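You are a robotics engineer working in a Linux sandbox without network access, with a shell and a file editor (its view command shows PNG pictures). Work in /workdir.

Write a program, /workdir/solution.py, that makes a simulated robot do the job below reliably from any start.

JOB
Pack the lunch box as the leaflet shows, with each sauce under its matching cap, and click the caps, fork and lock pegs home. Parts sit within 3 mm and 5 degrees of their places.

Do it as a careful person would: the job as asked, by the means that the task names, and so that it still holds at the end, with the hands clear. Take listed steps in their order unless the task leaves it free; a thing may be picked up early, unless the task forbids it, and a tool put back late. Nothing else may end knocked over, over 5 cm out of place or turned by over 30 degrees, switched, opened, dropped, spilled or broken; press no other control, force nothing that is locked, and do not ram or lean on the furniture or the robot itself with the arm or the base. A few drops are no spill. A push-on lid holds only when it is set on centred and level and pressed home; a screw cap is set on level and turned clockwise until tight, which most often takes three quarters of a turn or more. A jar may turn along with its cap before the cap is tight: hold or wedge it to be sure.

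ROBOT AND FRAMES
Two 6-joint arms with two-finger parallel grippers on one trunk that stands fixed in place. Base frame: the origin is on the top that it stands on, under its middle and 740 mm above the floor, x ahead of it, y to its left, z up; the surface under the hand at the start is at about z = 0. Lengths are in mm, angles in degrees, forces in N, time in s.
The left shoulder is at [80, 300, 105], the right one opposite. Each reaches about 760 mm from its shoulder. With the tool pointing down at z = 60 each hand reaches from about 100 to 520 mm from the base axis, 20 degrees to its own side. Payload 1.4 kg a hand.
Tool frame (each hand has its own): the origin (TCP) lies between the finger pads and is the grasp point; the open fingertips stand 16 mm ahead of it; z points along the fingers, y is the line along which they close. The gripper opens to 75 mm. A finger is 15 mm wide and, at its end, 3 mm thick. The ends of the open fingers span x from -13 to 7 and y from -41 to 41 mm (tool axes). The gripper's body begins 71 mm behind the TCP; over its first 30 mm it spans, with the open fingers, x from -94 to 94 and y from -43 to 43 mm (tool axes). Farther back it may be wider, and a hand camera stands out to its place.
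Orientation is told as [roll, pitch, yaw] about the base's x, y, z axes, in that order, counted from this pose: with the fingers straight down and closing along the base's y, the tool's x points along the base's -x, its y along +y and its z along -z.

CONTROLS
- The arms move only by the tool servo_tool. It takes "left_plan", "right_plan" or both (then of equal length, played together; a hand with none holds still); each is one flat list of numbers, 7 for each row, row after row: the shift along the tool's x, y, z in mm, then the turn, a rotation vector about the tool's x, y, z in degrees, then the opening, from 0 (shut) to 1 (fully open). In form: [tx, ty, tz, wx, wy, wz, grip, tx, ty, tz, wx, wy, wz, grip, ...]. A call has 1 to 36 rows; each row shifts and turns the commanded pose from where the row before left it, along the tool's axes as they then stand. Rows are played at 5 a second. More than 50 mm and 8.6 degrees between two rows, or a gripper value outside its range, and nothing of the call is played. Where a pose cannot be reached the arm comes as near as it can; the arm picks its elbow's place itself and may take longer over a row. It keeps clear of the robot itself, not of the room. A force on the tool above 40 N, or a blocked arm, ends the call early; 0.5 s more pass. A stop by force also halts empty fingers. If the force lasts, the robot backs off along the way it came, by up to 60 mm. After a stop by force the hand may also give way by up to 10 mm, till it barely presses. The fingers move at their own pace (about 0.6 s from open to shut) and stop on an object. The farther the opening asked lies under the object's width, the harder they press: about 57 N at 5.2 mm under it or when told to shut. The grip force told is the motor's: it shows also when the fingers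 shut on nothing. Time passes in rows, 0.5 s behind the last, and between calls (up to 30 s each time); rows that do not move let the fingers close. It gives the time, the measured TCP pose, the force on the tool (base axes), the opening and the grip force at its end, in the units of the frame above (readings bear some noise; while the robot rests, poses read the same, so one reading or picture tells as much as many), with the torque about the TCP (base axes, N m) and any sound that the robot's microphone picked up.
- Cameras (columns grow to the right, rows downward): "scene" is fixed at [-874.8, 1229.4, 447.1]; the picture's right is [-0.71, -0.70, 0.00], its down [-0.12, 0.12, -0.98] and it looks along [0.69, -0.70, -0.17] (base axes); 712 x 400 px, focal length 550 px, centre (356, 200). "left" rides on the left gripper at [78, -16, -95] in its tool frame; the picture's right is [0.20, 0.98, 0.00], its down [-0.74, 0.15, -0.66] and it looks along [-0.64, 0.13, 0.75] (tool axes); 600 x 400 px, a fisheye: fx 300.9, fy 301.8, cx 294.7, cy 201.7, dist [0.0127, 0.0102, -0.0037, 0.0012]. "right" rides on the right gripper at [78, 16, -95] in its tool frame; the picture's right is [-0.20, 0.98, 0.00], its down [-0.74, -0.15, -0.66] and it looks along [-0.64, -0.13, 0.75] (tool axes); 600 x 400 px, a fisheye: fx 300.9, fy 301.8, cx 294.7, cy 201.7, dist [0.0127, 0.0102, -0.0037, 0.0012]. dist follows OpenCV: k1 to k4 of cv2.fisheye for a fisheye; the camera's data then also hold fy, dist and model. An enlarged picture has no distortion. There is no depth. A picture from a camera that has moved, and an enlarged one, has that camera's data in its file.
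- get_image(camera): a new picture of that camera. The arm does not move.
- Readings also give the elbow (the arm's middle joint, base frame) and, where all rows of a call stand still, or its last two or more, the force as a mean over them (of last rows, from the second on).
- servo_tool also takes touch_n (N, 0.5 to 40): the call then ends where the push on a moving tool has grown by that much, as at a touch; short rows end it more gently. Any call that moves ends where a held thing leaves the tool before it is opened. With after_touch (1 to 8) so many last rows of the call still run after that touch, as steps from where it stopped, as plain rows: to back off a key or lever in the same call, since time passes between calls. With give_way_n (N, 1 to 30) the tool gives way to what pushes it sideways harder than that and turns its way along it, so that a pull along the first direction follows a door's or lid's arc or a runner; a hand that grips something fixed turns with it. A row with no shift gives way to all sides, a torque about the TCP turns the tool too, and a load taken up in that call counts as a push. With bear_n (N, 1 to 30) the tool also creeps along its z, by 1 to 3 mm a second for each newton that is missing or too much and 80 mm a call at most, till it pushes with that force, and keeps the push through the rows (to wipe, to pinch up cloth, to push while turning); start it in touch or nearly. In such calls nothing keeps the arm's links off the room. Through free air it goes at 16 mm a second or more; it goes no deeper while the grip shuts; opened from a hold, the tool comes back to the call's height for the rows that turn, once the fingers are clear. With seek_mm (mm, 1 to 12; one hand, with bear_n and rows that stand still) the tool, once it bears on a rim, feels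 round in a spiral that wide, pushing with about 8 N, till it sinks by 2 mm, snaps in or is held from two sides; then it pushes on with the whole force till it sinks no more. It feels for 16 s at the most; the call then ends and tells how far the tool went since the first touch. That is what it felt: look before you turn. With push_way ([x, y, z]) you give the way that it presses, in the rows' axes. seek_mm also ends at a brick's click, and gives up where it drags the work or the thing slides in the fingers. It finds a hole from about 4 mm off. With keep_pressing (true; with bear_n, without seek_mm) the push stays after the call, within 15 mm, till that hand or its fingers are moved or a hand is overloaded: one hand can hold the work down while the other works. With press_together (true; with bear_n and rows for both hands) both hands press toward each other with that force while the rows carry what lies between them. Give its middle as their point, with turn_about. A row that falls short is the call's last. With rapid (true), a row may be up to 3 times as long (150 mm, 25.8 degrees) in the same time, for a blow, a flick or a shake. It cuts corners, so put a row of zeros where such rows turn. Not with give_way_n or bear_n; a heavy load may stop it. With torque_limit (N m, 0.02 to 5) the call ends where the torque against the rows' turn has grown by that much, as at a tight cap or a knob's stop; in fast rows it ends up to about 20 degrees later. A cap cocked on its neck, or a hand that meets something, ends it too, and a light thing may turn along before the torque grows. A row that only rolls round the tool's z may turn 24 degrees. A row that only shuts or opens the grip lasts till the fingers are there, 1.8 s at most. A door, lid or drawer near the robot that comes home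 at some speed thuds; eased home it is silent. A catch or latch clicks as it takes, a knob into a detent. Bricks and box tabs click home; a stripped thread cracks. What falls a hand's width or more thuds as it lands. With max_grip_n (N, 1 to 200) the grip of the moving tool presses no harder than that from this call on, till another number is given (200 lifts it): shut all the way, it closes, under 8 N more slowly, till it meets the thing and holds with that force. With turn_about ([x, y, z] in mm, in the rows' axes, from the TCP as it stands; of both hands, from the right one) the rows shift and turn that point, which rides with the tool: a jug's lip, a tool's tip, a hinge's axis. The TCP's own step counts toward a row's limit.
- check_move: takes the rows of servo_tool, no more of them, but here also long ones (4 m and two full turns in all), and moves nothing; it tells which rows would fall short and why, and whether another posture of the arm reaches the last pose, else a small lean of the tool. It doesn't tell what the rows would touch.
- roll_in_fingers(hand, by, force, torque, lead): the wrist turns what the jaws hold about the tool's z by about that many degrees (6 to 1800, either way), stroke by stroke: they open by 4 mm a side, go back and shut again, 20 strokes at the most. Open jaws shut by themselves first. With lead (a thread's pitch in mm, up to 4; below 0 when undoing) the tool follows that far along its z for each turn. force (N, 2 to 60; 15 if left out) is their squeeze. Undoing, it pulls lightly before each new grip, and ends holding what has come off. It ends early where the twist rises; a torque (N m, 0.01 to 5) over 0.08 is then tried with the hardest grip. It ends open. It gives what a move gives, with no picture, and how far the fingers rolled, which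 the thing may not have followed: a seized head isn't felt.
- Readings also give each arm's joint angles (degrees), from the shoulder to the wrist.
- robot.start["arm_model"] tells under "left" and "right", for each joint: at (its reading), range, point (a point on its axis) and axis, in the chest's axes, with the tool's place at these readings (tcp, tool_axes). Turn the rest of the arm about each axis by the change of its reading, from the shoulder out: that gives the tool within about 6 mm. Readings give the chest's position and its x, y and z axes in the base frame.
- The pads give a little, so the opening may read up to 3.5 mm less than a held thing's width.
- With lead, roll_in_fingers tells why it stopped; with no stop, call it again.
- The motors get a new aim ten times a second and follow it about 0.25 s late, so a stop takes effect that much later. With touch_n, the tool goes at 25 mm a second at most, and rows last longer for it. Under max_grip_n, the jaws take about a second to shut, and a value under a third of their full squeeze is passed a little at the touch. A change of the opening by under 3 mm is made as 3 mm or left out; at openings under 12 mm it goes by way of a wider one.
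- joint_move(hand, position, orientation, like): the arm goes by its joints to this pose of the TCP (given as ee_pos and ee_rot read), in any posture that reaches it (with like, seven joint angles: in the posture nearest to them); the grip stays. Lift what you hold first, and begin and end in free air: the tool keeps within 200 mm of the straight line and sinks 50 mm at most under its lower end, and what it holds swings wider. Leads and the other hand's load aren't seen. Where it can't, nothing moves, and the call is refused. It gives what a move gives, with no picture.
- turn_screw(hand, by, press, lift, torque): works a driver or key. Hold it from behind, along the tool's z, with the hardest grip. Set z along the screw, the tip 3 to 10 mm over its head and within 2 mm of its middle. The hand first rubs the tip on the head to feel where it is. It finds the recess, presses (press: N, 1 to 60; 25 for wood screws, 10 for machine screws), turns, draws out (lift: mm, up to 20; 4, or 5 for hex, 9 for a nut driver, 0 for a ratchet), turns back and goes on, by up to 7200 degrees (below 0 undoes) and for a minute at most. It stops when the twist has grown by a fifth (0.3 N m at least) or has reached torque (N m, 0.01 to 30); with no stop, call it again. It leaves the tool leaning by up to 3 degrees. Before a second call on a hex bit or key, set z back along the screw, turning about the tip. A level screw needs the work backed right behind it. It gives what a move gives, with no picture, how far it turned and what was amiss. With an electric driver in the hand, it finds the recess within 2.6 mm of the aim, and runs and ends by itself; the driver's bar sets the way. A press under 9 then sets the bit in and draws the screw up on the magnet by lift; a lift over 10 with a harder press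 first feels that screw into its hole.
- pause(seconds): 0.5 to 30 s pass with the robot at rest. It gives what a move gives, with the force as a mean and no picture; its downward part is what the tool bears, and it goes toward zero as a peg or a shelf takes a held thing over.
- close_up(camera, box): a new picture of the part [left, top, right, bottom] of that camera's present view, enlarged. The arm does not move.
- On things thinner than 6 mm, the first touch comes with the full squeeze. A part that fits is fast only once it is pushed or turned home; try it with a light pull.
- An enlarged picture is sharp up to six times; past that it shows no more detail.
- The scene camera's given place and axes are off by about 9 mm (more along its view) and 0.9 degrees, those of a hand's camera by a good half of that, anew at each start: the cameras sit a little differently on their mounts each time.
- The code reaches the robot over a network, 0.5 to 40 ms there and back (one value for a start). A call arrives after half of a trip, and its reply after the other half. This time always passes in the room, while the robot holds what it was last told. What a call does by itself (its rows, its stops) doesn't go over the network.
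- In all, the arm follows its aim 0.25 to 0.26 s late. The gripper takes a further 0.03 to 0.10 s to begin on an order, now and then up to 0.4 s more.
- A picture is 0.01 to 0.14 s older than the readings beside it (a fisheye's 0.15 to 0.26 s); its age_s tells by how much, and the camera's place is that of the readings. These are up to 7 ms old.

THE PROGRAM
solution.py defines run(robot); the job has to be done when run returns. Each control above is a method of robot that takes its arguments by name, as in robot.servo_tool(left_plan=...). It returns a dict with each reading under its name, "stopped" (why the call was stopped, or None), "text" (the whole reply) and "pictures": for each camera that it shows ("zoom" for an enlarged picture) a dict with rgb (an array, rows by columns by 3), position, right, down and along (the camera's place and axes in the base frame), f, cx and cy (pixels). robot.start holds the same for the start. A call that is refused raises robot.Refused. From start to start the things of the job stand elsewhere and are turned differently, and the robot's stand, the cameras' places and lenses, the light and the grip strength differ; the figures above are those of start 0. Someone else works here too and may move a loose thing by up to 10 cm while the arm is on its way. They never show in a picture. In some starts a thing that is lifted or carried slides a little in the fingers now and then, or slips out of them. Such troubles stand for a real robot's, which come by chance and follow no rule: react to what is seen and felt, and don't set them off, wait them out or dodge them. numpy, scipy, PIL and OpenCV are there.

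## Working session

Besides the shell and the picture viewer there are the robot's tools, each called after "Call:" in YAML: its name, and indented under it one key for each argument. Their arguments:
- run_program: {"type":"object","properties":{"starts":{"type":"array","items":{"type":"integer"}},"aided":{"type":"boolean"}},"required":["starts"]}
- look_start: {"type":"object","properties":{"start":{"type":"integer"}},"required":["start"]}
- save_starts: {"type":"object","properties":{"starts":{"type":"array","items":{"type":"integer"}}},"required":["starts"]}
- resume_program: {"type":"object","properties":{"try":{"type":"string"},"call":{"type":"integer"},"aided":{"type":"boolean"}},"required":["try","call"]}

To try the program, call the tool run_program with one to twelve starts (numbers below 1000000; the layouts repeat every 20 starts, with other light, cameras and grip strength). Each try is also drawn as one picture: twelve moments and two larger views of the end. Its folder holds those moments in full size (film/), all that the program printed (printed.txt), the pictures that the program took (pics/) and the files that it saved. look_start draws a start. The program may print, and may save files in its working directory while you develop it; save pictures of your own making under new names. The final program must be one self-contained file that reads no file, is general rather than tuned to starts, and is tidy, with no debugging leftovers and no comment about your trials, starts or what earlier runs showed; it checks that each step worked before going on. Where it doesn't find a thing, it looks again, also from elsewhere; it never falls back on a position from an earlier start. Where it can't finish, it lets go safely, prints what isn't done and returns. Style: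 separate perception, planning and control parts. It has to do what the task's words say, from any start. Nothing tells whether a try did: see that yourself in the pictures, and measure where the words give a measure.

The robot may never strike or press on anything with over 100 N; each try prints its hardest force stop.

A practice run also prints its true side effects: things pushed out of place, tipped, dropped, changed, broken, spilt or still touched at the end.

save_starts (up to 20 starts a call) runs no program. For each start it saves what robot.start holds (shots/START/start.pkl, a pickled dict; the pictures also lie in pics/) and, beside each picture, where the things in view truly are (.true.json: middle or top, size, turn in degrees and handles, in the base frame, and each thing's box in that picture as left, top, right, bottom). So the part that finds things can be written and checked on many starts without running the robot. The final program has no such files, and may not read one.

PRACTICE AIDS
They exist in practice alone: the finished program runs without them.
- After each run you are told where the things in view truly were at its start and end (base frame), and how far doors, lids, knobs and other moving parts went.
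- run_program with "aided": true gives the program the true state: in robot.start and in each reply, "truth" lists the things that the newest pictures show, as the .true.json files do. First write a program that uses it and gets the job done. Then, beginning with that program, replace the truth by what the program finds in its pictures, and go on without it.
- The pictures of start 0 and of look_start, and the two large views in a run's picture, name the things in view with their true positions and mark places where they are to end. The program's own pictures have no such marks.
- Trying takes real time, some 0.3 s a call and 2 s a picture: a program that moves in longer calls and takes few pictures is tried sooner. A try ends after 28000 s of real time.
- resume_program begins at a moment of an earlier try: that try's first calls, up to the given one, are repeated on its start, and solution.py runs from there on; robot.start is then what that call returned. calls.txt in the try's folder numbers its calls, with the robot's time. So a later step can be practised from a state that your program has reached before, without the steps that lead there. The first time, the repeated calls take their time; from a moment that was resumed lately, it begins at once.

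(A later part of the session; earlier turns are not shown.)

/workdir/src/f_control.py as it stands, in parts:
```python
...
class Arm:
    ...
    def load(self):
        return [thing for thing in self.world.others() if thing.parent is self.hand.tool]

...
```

```bash
cd /workdir && cat src/b_models.py
```

```text
# ======================================================================================
# Models: the arms
# ======================================================================================

SIDES = {"left": 1, "right": -1}
JOINT_RANGE = np.array([[-148, 173], [-88, 118], [2, 175], [-88, 88], [2, 178], [-118, 118]])
FLANGE = pose((166.3, 0, -44), [[0, 0, 1], [0, 1, 0], [-1, 0, 0]])
DOWN = pose(axes=np.diag([-1.0, 1.0, -1.0]))
FULL_OPENING = 75.0


def shoulder(side):
    return np.array([60.0, 300.0 * side, 105.0])


def chain(side, angles):
    """The tool's pose at these joint angles, and the frame and axis of each joint."""
    links = [(shoulder(side), (0, 0, -side), 0), ((20, 0, 0), (0, 1, 0), 0), ((0, 0, 264), (0, 1, 0), 90),
             ((245, 0, 60), (0, 1, 0), 0), ((74.05, 0, 0), (0, 0, side), 90), ((0, 0, 0), (-side, 0, 0), 0)]
    frame, joints = np.eye(4), []
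    for (place, axis, zero), angle in zip(links, angles):
        frame = frame @ pose(place, turn(np.multiply(axis, angle - zero)))
        joints.append((frame, np.array(axis, float)))
    return frame @ FLANGE, joints


def joints_for(side, tools):
    """Joint angles for one tool pose or an array of them; nan beyond the arm's length."""
    x, y, z = (tools[..., :3, i] for i in range(3))
    wrist = tools[..., :3, 3] - 166.3 * z - 44.0 * x - shoulder(side)
    azimuth = np.arctan2(wrist[..., 1], wrist[..., 0])
    left = np.stack([-np.sin(azimuth), np.cos(azimuth), 0 * azimuth], -1)
    pitch = np.arctan2(-z[..., 2], z[..., 0] * left[..., 1] - z[..., 1] * left[..., 0])
    out = np.hypot(wrist[..., 0], wrist[..., 1]) - 20 - 74.05 * np.cos(pitch)
    up = wrist[..., 2] + 74.05 * np.sin(pitch)
    span = np.hypot(out, up)
    cosine = (264 ** 2 + span ** 2 - 245 ** 2 - 60 ** 2) / (2 * 264 * span)
    upper = np.arctan2(out, up) - np.arccos(np.where(np.abs(cosine) < 1, cosine, np.nan))
    fore = np.arctan2(264 * np.cos(upper) - up, out - 264 * np.sin(upper)) + np.arctan2(60, 245)
    yaw = np.arcsin((z * left).sum(-1))
    roll = np.arctan2(-(x * left).sum(-1), (y * left).sum(-1))
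    return np.degrees(np.stack([-side * azimuth, upper, np.pi / 2 + fore - upper, pitch - fore,
                                np.pi / 2 + side * yaw, side * roll], -1))


def camera_mount(side):
    along, right = np.array([-0.643, 0.133 * side, 0.754]), np.array([0.2026 * side, 0.979, 0])
    along /= np.linalg.norm(along)
    down = np.cross(along, right) / np.linalg.norm(np.cross(along, right))
    return pose((77.9, -16.1 * side, -94.7), np.c_[np.cross(down, along), down, along])


@dataclass(eq=False)
class Shape:
    """The solids whose outlines show in a picture, and those that take up room if they are others."""
    looks: list
    bulk: list = None
    overlap: tuple = ()  # two of the looks that show only where they overlap
    mark: tuple = None  # a colour, and the height at which the middle shows that colour

    def __post_init__(self):
        self.bulk = self.bulk or [solid for solid in self.looks if not solid.flat]
        self.corners = np.concatenate([solid.corners for solid in self.bulk])
        self.radius = np.linalg.norm(self.corners[:, :2], axis=1).max()
        self.height = self.corners[:, 2].max()


# Cross-sections of a finger in the tool's axes: z, its two edges in x, and its thickness.
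FINGER = [(16, -4, 4.4, 2.8), (15, -5.3, 5.4, 3), (5, -14.6, 5.4, 4.7), (-3, -21.6, 5.4, 6.2),
          (-10, -27.8, 5.4, 7.1), (-23, -39.6, 5.4, 12.2), (-43, -87.6, 5.4, 20.6), (-53, -93.6, 5.4, 24.7)]


def finger_sections(opening):
    """The four corners of each cross-section of each finger."""
    sections = []
    for z, back, front, thickness in FINGER:
        inner = max(0, -0.066 * z)
        sections.append([(front, inner, z), (front, thickness, z), (back, inner, z),
                         (back, inner + 0.7 * (thickness - inner), z)])
    one = np.array(sections) + (0, opening / 2, 0)
    return np.array([one, one * (1, -1, 1)])


@lru_cache(maxsize=64)
def hand_shape(opening):
    fingers = [Solid(np.r_[a, b], "dark") for finger in finger_sections(opening) for a, b in zip(finger, finger[1:])]
    return Shape(fingers, fingers + [block(-130, 6.4, -90, 90, -120, -48), block(-80, 6.4, -40, 40, -260, -120)])


@lru_cache(maxsize=None)
def hand_points(opening):
    """Points along the edges of the fingers, and under the gripper's body, its camera and the wrist."""
    edges = [np.linspace(a, b, int((a[0, 2] - b[0, 2]) / 2) + 2).reshape(-1, 3)
             for finger in finger_sections(opening) for a, b in zip(finger, finger[1:])]
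    body = np.mgrid[-94:10:6j, -43:43:4j, -71:-71:1j].reshape(3, -1).T
    camera = [(x, y, z) for x, z in ((68, -101), (86, -87), (100, -104)) for y in np.linspace(-33, 33, 5)]
    wrist = [(x, y, -166) for x in (-85, 5) for y in (-35, 0, 35)]
    return np.concatenate(edges + [body, camera, wrist])


# ======================================================================================
# Models: the things. Each has its origin in the middle of its foot and its length along x.
# ======================================================================================

BOTH = (1, -1)
# How things may come to lie after a fall: turns about their x, then about their y.
ROLLS = [(0, pitch) for pitch in range(0, 181, 30)]
TOPPLES = [(roll, 0) for roll in (0, 30, 60, 94)] + [(60, 20), (60, -20), (94, 20), (94, -20)]
STAYS_FLAT = [(0, 0), (0, 22), (0, -22), (25, 0), (-25, 0)]


@dataclass(eq=False)
class Kind:
    """A sort of thing; turned by its period it is the same again, and a round one has none."""
    name: str
    shape: Shape
    period: float
    lies: list = None
    toppled: Shape = None  # how it looks from the side or from below
    in_hand: Shape = None  # how it looks in the fingers, if they squeeze or shade it
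    holder: Shape = None  # what it stands in or lies on at first
    vagueness: float = 1.0  # how loosely its outline follows the model
    rest: float = 0.0  # how far its holder raises it
    hollow: bool = False  # whether only a rim tells its underside from its top

    def shape_at(self, frame):
        return self.toppled if self.toppled and tilt_of(frame) > 40 else self.shape


def walls(x, y, thickness, z0, z1, colour):
    return ([block(s * x, s * (x - thickness), -y + 3, y - 3, z0, z1, colour) for s in BOTH]
            + [block(-x + 3, x - 3, s * y, s * (y - thickness), z0, z1, colour) for s in BOTH])


def tray_kind():
    rings = [level(rounded(-145 + cut, 145 - cut, -130 + cut, 130 - cut, 12 - cut), z)
             for cut, z in ((1.7, 0), (0, 11), (1, 12.3))]
    bulk = walls(144, 129, 3, 1, 13, "grey") + [block(-142, 142, -127, 127, 1, 4, "grey", 10)]
    return Kind("tray", Shape([Solid(np.concatenate(rings), "grey")], bulk), 180, vagueness=8)


def box_kind():
    rings = [level(rounded(-95 + cut, 95 - cut, -75 + cut, 75 - cut, 9.9 - cut), z)
             for cut, z in ((4.7, 0), (0, 4.7), (0, 65.3), (0.7, 66))]
    ears = [block(-14.9, 14.9, s * 73, s * 98.9, 56.3, 66, "teal") for s in BOTH]
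    holes = [disc(4.5, 66, "hole", 0, s * 88) for s in BOTH]
    ribs = [block(s * 86, s * 92, -1, 11, 4, 54, "teal") for s in BOTH] + [block(47, 59, -72, -66, 4, 54, "teal")]
    shell = walls(95, 75, 3, 4.7, 66, "teal") + [block(-91, 91, -71, 71, 0.7, 4, "teal", 6)]
    looks = [Solid(np.concatenate(rings), "teal")] + ears + holes
    return Kind("lunch box", Shape(looks, shell + ears + ribs, mark=("teal", 30)), 180)


def ice_pack_kind():
    lobe = block(29.7, 77.7, -23.5, 23.5, 0, 16, None, 6.4, 1.5).corners
    neck = [(x, s * (y - cut), z) for x, y in ((19.9, 14.5), (29.7, 23.5)) for s in BOTH
            for cut, z in ((1.5, 0), (0, 1.5), (0, 14.5), (1.5, 16))]
    lobes = [Solid(np.r_[lobe[lobe[:, 0] > 60], neck] * (s, 1, 1), "blue") for s in BOTH]
    shape = Shape(lobes + [block(-23, 23, -14.5, 14.5, 0, 16, "blue", 0, 1.5)], mark=("blue", 12))
    return Kind("ice pack", shape, 180, STAYS_FLAT)


def wrap_kind():
    def shape(width):
        ring = [(width / 2 * np.cos(angle), 16 * np.sin(angle)) for angle in np.arange(20) * np.pi / 10]
        pieces = [("red", [(-6, 1), (6, 1)])] + [("white", [(6 * s, 1), (36 * s, 1)]) for s in BOTH]
        pieces += [("green", [(36 * s, 0.97), (60 * s, 0.97), (67.7 * s, 0.78)]) for s in BOTH]
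        return Shape([Solid([(x, size * y, 16 + size * z) for x, size in profile for y, z in ring], colour)
                      for colour, profile in pieces], mark=("red", 28))
    return Kind("wrap", shape(37), 180, STAYS_FLAT[:2] + [(0, 45)], in_hand=shape(32), vagueness=4)


def divider_kind(name, length):
    plate, handle = (-length / 2, length / 2, -2.05, 2.05), (-14.7, 14.7, -5.8, 5.8)
    body = [block(*plate, 0, 50.7, "cream"), block(*handle, 36, 50.5, "cream")]
    tops = [block(*plate, 50.7, 50.75, "glare"), block(*handle, 50.5, 50.55, "glare")]
    face = [block(-14.7, 14.7, s * 5.8, s * 5.85, 36, 50.5, "rim", flat=True) for s in BOTH]
    holder = Shape([block(s * (length / 2 - 26), s * (length / 2 - 4), -9, 9, 0, 12) for s in BOTH])
    return Kind(name, Shape(body + tops, mark=("cream", 45)), 180, TOPPLES,
                Shape(body + face, mark=("cream", 25)), Shape(body), holder)


def pot_kind(colour, sauce, through_wall):
    body = lathe([(16.3, 0), (18.1, 1.8), (17.9, 44)], "clear")
    if colour == "white":  # the wall does not change this colour
        shape = Shape([disc(17.1, 38.5, colour), disc(17.6, 44, "rim"), body], mark=(colour, 38.5))
    else:
        shape = Shape([disc(17.1, 38.5, colour), disc(17.4, 44, colour), body], overlap=(0, 1), mark=(colour, 38.5))
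    sauce_body = lathe([(17.6, 2), (17.6, 38.5)], through_wall)
    toppled = Shape([sauce_body, disc(17.9, 44, "rim"), disc(17.5, 1.5, "rim")], [sauce_body, body], mark=(through_wall, 22))
    return Kind(f"{sauce} pot", shape, 0, ROLLS, toppled)


def cap_kind(colour):
    profile = [(20.45, 0), (20.45, 11), (19.5, 12)]
    looks = lathe(profile[colour == "white":], colour)  # in the shade, a white side is as grey as the tray
    toppled = Shape([lathe(profile, colour)], mark=(colour, 6))
    return Kind(f"{colour} cap", Shape([looks], [lathe(profile)], mark=(colour, 10)), 0, ROLLS[:4], toppled, hollow=True)


def shaker_kind():
    body, top = [(10.45, 0), (10.45, 33.8)], [(10.45, 33.8), (10.45, 45.7), (7.8, 49)]
    looks = [lathe([(10.5, 12), (10.5, 34)], "pink"), lathe(top, "metal"), disc(8, 49, "metal")]
    bulk = [lathe(body, "pink"), lathe(top)]
    return Kind("shaker", Shape(looks, bulk, mark=("pink", 20)), 0, ROLLS, Shape(bulk[:1] + looks[1:], bulk, mark=("pink", 20)),
                holder=Shape([lathe([(15, 0), (15, 12)])]), vagueness=2)


def lid_kind():
    ears = [block(-14.8, 14.8, s * 73, s * 98.9, 9.2, 10.8, "white") for s in BOTH]
    fittings = [block(-31.7, 31.7, -3.3, 11.1, 10.8, 31, "teal", 3, 2.5), block(-18, 18, -51.6, -32.5, 10.8, 19.2, "teal")]
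    looks = [block(-95, 95, -75, 75, 9.2, 10.8, "white", 10, 0.6)] + ears + fittings
    holes = [disc(5, 10.8, "hole", 0, s * 88) for s in BOTH]
    shape = Shape(looks + holes, looks + [block(-91, 91, -71, 71, 0, 9.2, None, 7)], mark=("teal", 25))
    return Kind("lid", shape, 360, STAYS_FLAT)


def closed_box_kind():
    lid = [[solid.moved(LID_SEAT) for solid in solids] for solids in (LID.shape.looks, LID.shape.bulk)]
    body = [solid for solid in BOX.shape.looks if not solid.flat]
    return Kind("closed box", Shape(body + lid[0], body + lid[1], mark=("teal", 85)), 360)


def fork_kind():
    def plate(*corners):
        return Solid([(x, y, z) for x, y in corners for z in (3, 3.7)], "green")
    head = plate(*[(x, s * y) for x, y in ((21, 6.1), (32.2, 11.9), (44, 11.9)) for s in BOTH])
    tines = [plate((43, s * 11.9), (43, s * 5.9), (64, s * 10.2), (64, s * 8)) for s in BOTH]
    middle = plate((43, 3), (43, -3), (64, 1), (64, -1))
    shape = Shape([block(-63.8, 21.5, -5.7, 5.7, 0, 10.8, "green", 1.3, 1.3), head, middle] + tines, mark=("green", 8))
    return Kind("fork", shape, 360, STAYS_FLAT, holder=Shape([block(-55, 25, -12, 12, -7, 0)]), rest=7)


def peg_kind():
    head = lathe([(7.85, 13.3), (8.85, 14.3), (8.85, 27.1), (6.4, 30)], "orange")
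    whole = [head, lathe([(4.3, 0), (4.3, 13.3)], "orange")]
    return Kind("lock peg", Shape([head], whole, mark=("orange", 23)), 0, ROLLS, Shape(whole, mark=("orange", 21)),
                holder=Shape([lathe([(8, 0), (8, 13)])]))


POT_RINGS = [(-68, -36), (-22, -36), (24, -36)]
LID_SEAT = flat_pose(0, 0, 60)
TRAY, BOX, LID, ICE_PACK, WRAP = tray_kind(), box_kind(), lid_kind(), ice_pack_kind(), wrap_kind()
CLOSED_BOX, SHAKER, FORK, PEG = closed_box_kind(), shaker_kind(), fork_kind(), peg_kind()
LONG_DIVIDER, SHORT_DIVIDER = divider_kind("long divider", 182), divider_kind("short divider", 73)
DIVIDERS = (LONG_DIVIDER, SHORT_DIVIDER)
POTS = {"red": pot_kind("red", "ketchup", "mauve"), "yellow": pot_kind("yellow", "mustard", "tan"),
        "white": pot_kind("white", "mayo", "milky")}
CAPS = {colour: cap_kind(colour) for colour in POTS}
```

```bash
cd /workdir && cat > dev/show.py <<'E'
"""show.py RUN a b: short view of logged calls"""
import sys,glob,pickle,numpy as np
d=glob.glob(f'/workdir/runs/{sys.argv[1]}*')[0] if '_' not in sys.argv[1] else '/workdir/runs/'+sys.argv[1]
L,N=pickle.load(open(d+'/log.pkl','rb'))
P={i:k for i,a,k in N if a[0]=='send'}
def n(v,d=1): return '['+' '.join(f'{x:.{d}f}' for x in np.ravel(v))+']'
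for i in range(int(sys.argv[2]),int(sys.argv[3])+1):
    name,kw,r=L[i]
    if name!='servo_tool': print(i,name); continue
    h=[k[:-5] for k in kw if k.endswith('_plan')][0];pl=np.reshape(kw[h+'_plan'],(-1,7))
    tip=P[i]['pose']@(0,0,16,1) if i in P else ()
    print(i,h[0],len(pl),'op',round(pl[-1,6]*75,1),'w',r[h+'_width'],'ff',r[h+'_finger_force'],'F',r[h+'_force'],'tip',n(tip[:3]),r['stopped'] or '',r.get('heard') or '')
    if len(sys.argv)>4:
        for t in r.get('truth') or []:
            if sys.argv[4] in t['name']: print('      ',t['name'],n(t['centre']),t.get('yaw'),t.get('tilt'))
E
python3 dev/show.py 026 111 117; grep -n "divider" runs/028_start4/trace.txt | cut -c1-170 | head -50
```

```text
111 l 6 op 48.0 w 47.7 ff 0.0 F [-0.2, -0.5, 0.5] tip [350.7 375.7 18.2]  
112 l 6 op 48.0 w 47.7 ff 0.1 F [0.8, 0.2, 1.2] tip [351.1 375.6 9.6]  
113 l 2 op 48.0 w 47.7 ff 0.2 F [-0.4, -0.6, 0.2] tip [350.3 375.5 9.7]  
114 l 2 op 38.0 w 37.5 ff 0.1 F [-1.2, -0.4, -0.6] tip [349.3 375.6 9.5]  
115 l 2 op 31.3 w 31.3 ff 3.2 F [-0.6, 0.5, -0.2] tip [] stopped in row 2 (left hand): the held thing left the tool; the commanded pose is now the measured one 
116 l 2 op 39.3 w 39.4 ff 0.1 F [-0.3, -0.4, -0.1] tip [349.4 375.3 9.6]  
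117 l 10 op 39.3 w 39.4 ff 0.1 F [1.3, -0.2, -0.7] tip [349.7 375.6 77.9]  
41:[2@277] long divider@288 left 0.94/389 yaw 93 lean 12 roll 0 w 11.5 F 25.6
42:TROUBLE@291 DROP long divider at [326 294 136]
45:found long divider@300 [345 305 11] 76 true [353 300 12] 77
46:long divider@310 left 0.82/343 yaw -11 lean 14 roll -0 w 29.1 F 26.2 -> [346 87 6] tilt 90 yaw 75 lean -0 roll -0
49:found long divider@326 [353 110 3] 96 true [358 104 5] 84
50:TROUBLE@341 the long divider is not in the fingers
53:found long divider@352 [363 113 3] 96 true [369 107 5] 84
54:TROUBLE@366 the fingers did not get round the long divider
57:found long divider@377 [362 112 4] 96 true [369 107 5] 84
58:TROUBLE@388 the long divider is not in the fingers
61:found long divider@397 [363 112 4] 97 true [369 107 5] 84
62:TROUBLE@407 the long divider is not in the fingers
65:found long divider@416 [358 114 3] 97 true [363 108 5] 84
66:TROUBLE@427 the long divider is not in the fingers
69:found long divider@436 [357 114 4] 96 true [363 108 5] 84
70:TROUBLE@444 the long divider is not in the fingers
73:found long divider@453 [361 113 3] 96 true [366 107 5] 84
74:TROUBLE@470 the long divider is not in the fingers
77:found long divider@481 [347 118 4] 83 true [354 113 5] 84
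78:long divider@492 left 0.88/372 yaw -104 lean 45 roll 0 w 28.8 F 27.2
83:  set@514 long divider True 1.00/271 [5.8 -5.9 5.4] 
85:long divider@545 left 0.90/241 yaw -31 lean 13 roll -1 w 11.5 F 25.5
90:TROUBLE@559 the long divider does not go in
95:TROUBLE@570 the long divider does not go in
101:TROUBLE@589 the long divider does not go in
106:  set@616 long divider True 0.94/329 [0.7 0.5 0.4] 
107:OK long divider 1223s
108:[3@616] short divider@629 left 0.76/174 yaw -87 lean 13 roll 1 w 11.2 F 26.2
109:TROUBLE@632 DROP short divider at [280 156 136]
112:found short divider@641 [303 152 9] 92 true [309 147 9] 91
113:TROUBLE@653 the short divider is not in the fingers
116:found short divider@664 [303 152 9] 90 true [309 146 9] 91
117:short divider@673 left 0.97/247 yaw -13 lean -0 roll 11 w 29.1 F 25.5 -> [310 143 6] tilt 90 yaw -60 lean -0 roll -0
120:found short divider@690 [319 118 3] 97 true [325 112 5] 84
121:TROUBLE@702 the short divider is not in the fingers
124:found short divider@711 [321 118 4] 97 true [326 113 5] 84
125:TROUBLE@723 the short divider is not in the fingers
128:found short divider@732 [318 116 4] 97 true [323 111 5] 84
129:TROUBLE@746 the short divider is not in the fingers
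132:found short divider@755 [318 116 4] 96 true [323 111 5] 84
133:TROUBLE@763 the short divider is not in the fingers
136:found short divider@772 [317 115 4] 96 true [323 110 5] 84
137:TROUBLE@782 the short divider is not in the fingers
140:found short divider@791 [316 116 3] 97 true [323 110 5] 84
141:TROUBLE@800 the short divider is not in the fingers
144:found short divider@809 [317 115 4] 96 true [323 110 5] 84
145:TROUBLE@818 the short divider is not in the fingers
148:found short divider@827 [316 115 4] 96 true [322 109 5] 84
149:TROUBLE@835 the short divider is not in the fingers
152:found short divider@844 [316 115 3] 97 true [322 109 5] 84
```

```bash
cd /workdir && python3 dev/show.py 028 334 342 ; python3 dev/show.py 028 400 408; python3 dev/show.py 028 486 492; python3 dev/show.py 028 696 703;  python3 dev/show.py 028 668 674; sed -n 76,84p runs/028_start4/trace.txt
```

```text
334 r 2 op 41.5 w 40.9 ff 0.0 F [-0.5, -1.5, 0.5] tip [346.8 103.2 26.3]  
335 r 2 op 41.5 w 40.9 ff 0.0 F [0.6, -1.1, -0.8] tip [347.3 103.7 27.2]  
336 r 4 op 41.5 w 40.9 ff 0.0 F [-0.3, -0.4, 2.5] tip [348.7 105.1 21.3]  
337 r 3 op 41.5 w 40.9 ff 0.1 F [-0.9, -2.1, 3.8] tip [347.1 103.1 15.7]  
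338 r 2 op 41.5 w 40.9 ff 0.1 F [-1.5, -1.8, 1.7] tip [347.0 103.7 10.1]  
339 r 2 op 41.5 w 40.9 ff 0.0 F [-1.2, -1.9, 1.1] tip [346.9 103.9 10.5]  
340 r 5 op 41.5 w 40.9 ff 0.1 F [-2.1, -1.6, 5.2] tip [348.2 105.4 10.0]  
341 r 2 op 0.0 w 0.0 ff 7.4 F [-0.8, -1.0, 3.8] tip [348.0 107.2 10.1]  
342 r 2 op 8.0 w 8.1 ff 0.1 F [-0.3, -0.8, 4.1] tip [348.7 107.7 10.1]  
400 l 6 op 41.5 w 41.5 ff 0.1 F [-1.3, 0.7, -0.1] tip [358.0 95.9 24.6]  
401 get_image
402 l 6 op 41.5 w 41.5 ff 0.2 F [-0.7, -0.5, 0.5] tip [359.8 94.6 9.8]  
403 l 2 op 41.5 w 41.5 ff 0.0 F [1.2, -0.8, -0.5] tip [358.6 95.5 6.3]  
404 l 2 op 41.5 w 41.5 ff 0.1 F [0.2, 0.1, -0.1] tip [360.1 95.6 9.2]  
405 l 2 op 41.5 w 41.5 ff 0.0 F [0.6, -0.3, 0.1] tip [359.4 96.2 7.4]  
406 l 7 op 41.5 w 41.5 ff 0.0 F [0.9, -0.2, 1.7] tip [358.2 96.5 2.3]  
407 l 2 op 0.0 w 0.0 ff 0.2 F [-0.7, 0.3, 0.9] tip [359.7 94.9 2.2]  
408 l 2 op 0.0 w 0.0 ff 0.2 F [0.0, -0.5, 1.1] tip [359.7 94.9 2.2]  
486 l 2 op 41.5 w 40.9 ff 0.2 F [-0.1, -0.6, 0.3] tip [350.6 133.1 28.7]  
487 l 3 op 41.5 w 40.9 ff 0.1 F [0.3, -0.1, -0.1] tip [352.2 133.3 15.7]  
488 l 2 op 41.5 w 40.9 ff 0.1 F [-0.1, -0.3, 0.1] tip [350.9 133.1 10.8]  
489 l 2 op 41.5 w 40.9 ff 0.0 F [1.1, -0.1, 0.7] tip [350.1 133.4 12.2]  
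490 l 2 op 41.5 w 40.9 ff 0.0 F [0.3, -0.2, 0.1] tip [350.4 133.2 13.8]  
491 l 7 op 41.5 w 40.9 ff 0.1 F [0.4, -0.8, 0.6] tip [351.8 133.2 10.0]  
492 l 2 op 0.0 w 28.8 ff 27.2 F [0.0, -0.5, 1.7] tip [351.9 133.2 9.9]  
696 l 2 op 41.5 w 41.2 ff 0.1 F [-0.4, 1.1, 1.0] tip [308.6 133.2 22.3]  
697 l 2 op 41.5 w 41.2 ff 0.1 F [0.0, 0.1, 0.4] tip [309.4 132.8 24.0]  
698 l 4 op 41.5 w 41.2 ff 0.1 F [-0.1, 0.1, 0.9] tip [311.4 133.5 9.1]  
699 l 2 op 41.5 w 41.2 ff 0.1 F [0.0, 0.3, 0.6] tip [310.5 133.7 6.8]  
700 l 2 op 41.5 w 41.2 ff 0.1 F [-0.5, -0.3, 0.3] tip [309.7 133.6 6.7]  
701 l 5 op 41.5 w 41.2 ff 0.2 F [-0.5, 0.4, 0.8] tip [310.0 132.5 2.5]  
702 l 2 op 0.0 w 0.0 ff 4.7 F [-0.5, 0.2, 0.4] tip [309.5 132.5 2.2]  
703 l 2 op 8.0 w 8.1 ff 0.1 F [-0.7, 0.3, 1.4] tip [309.5 132.3 2.0]  
668 get_image
669 l 3 op 41.5 w 41.2 ff 0.1 F [0.5, -0.6, 0.4] tip [317.7 143.7 30.1]  
670 l 4 op 41.5 w 41.2 ff 0.1 F [-0.4, 0.1, 0.1] tip [318.2 145.9 16.6]  
671 l 2 op 41.5 w 41.2 ff 0.1 F [-1.4, 0.6, -0.7] tip [319.4 146.5 14.3]  
672 l 5 op 41.5 w 41.2 ff 0.1 F [0.0, -0.2, 0.4] tip [319.1 148.6 9.0]  
673 l 2 op 0.0 w 29.1 ff 25.5 F [0.2, 0.0, 1.0] tip [319.5 148.6 8.7]  
674 l 6 op 0.0 w 29.1 ff 27.7 F [0.5, -0.1, -0.7] tip [321.4 147.8 33.4]  
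  locate@481 3 m 991 n 3 [347 118 4] 83
found long divider@481 [347 118 4] 83 true [354 113 5] 84
long divider@492 left 0.88/372 yaw -104 lean 45 roll 0 w 28.8 F 27.2
  see@496 0.96/412 0.98/469 0.98/469 chg [0.1 0.5 -1.5 1.7 0.2 0.3] off [1.4 1.2 78.8 -1.7 0.5 -0.1]
  see@501 0.96/412 0.98/472 0.98/472 chg [0.0 -0.0 -0.1 -0.0 0.0 -0.0] off [-1.0 -0.0 66.7 0.0 0.2 0.0]
  see@504 0.96/411 0.98/472 0.98/472 chg [0.0 0.0 -0.1 0.0 0.0 -0.0] off [-0.3 0.3 65.4 -0.0 0.1 0.0]
  down@509 [-0.8 0.4 31.4 0.0 -0.3 -0.1] F [-0.4, 1.3, 0.8] 
  set@514 long divider True 1.00/271 [5.8 -5.9 5.4] 
[2@514] drag left -> [208.1 -21.1] 149
```

```bash
cd /workdir && cat dev/fits.py | head -30; python3 dev/v.py 028 401 695 s=1.3 c=2; python3 dev/show.py 028 690 696
```

```text
"""fits.py run idx...: pictures with the last fit (or none) drawn"""
from v import *
R=Run(sys.argv[1]);ims=[]
for i in map(int,sys.argv[2:]):
    k=[k for j,a,k in R.N if j==i and a[0]=='shot'][-1];n,f=[(a[1],kk['frame']) for j,a,kk in R.N if j>=i and a[0]=='fit'][0]
    v=R.view(i,k['gains'])
    im=show(v,KINDS[n].shape_at(f),inverse(k['camera'])@f,R.others(k)) if f is not None else overlay(v,[])
    cv2.putText(im,str(i),(5,22),0,.7,(255,0,255),2);ims.append(im)
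sheet(ims,2)
690 get_image
691 l 22 op 75.0 w 75.0 ff 0.0 F [0.2, 0.7, -0.4] tip [310.1 133.8 48.3]  
692 get_image
693 l 8 op 41.5 w 41.2 ff 0.1 F [0.4, -0.6, 0.7] tip [309.6 134.1 27.4]  
694 get_image
695 l 2 op 41.5 w 41.2 ff 0.1 F [-0.2, -0.5, 0.4] tip [310.3 134.8 23.1]  
696 l 2 op 41.5 w 41.2 ff 0.1 F [-0.4, 1.1, 1.0] tip [308.6 133.2 22.3]  Traceback (most recent call last):
  File "/workdir/dev/v.py", line 42, in <module>
    sheet([R.draw(int(i),sc) for i in a],min(cols,len(a)))
           ~~~~~~^^^^^^^^^^^
  File "/workdir/dev/v.py", line 22, in draw
    v=s.view(i);sets=[];best={}
  File "/workdir/dev/v.py", line 17, in view
    p=dict(list(s.L[i][2]['pictures'].values())[0]);p['rgb']=np.array(Image.open(s.files[i]).convert('RGB'))
           ~~~~~~~~~~~~~~~~~~~~~~~~~~~~~~~~~~~~^^^
IndexError: list index out of range
```

View /workdir/pics/m.png

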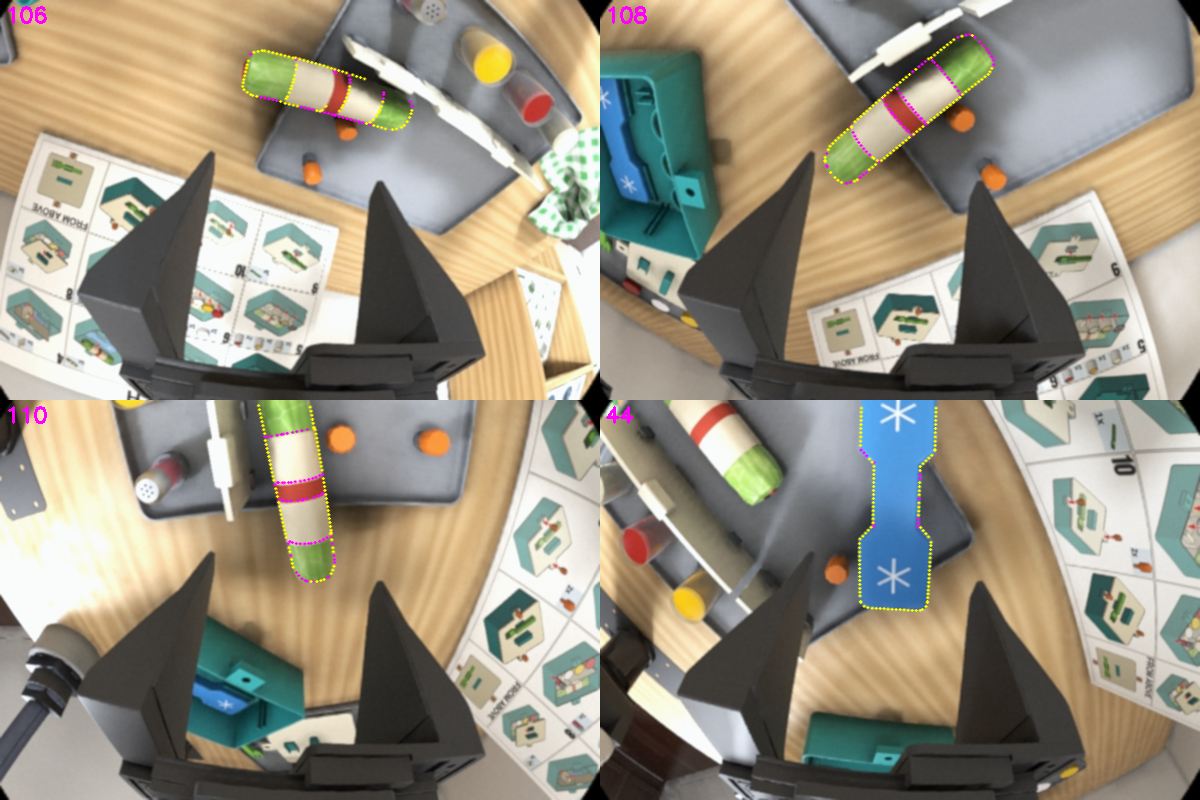

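```bash
cd /workdir && python3 dev/fits.py 028 690 397 481 755
```

```text
(no output)
```

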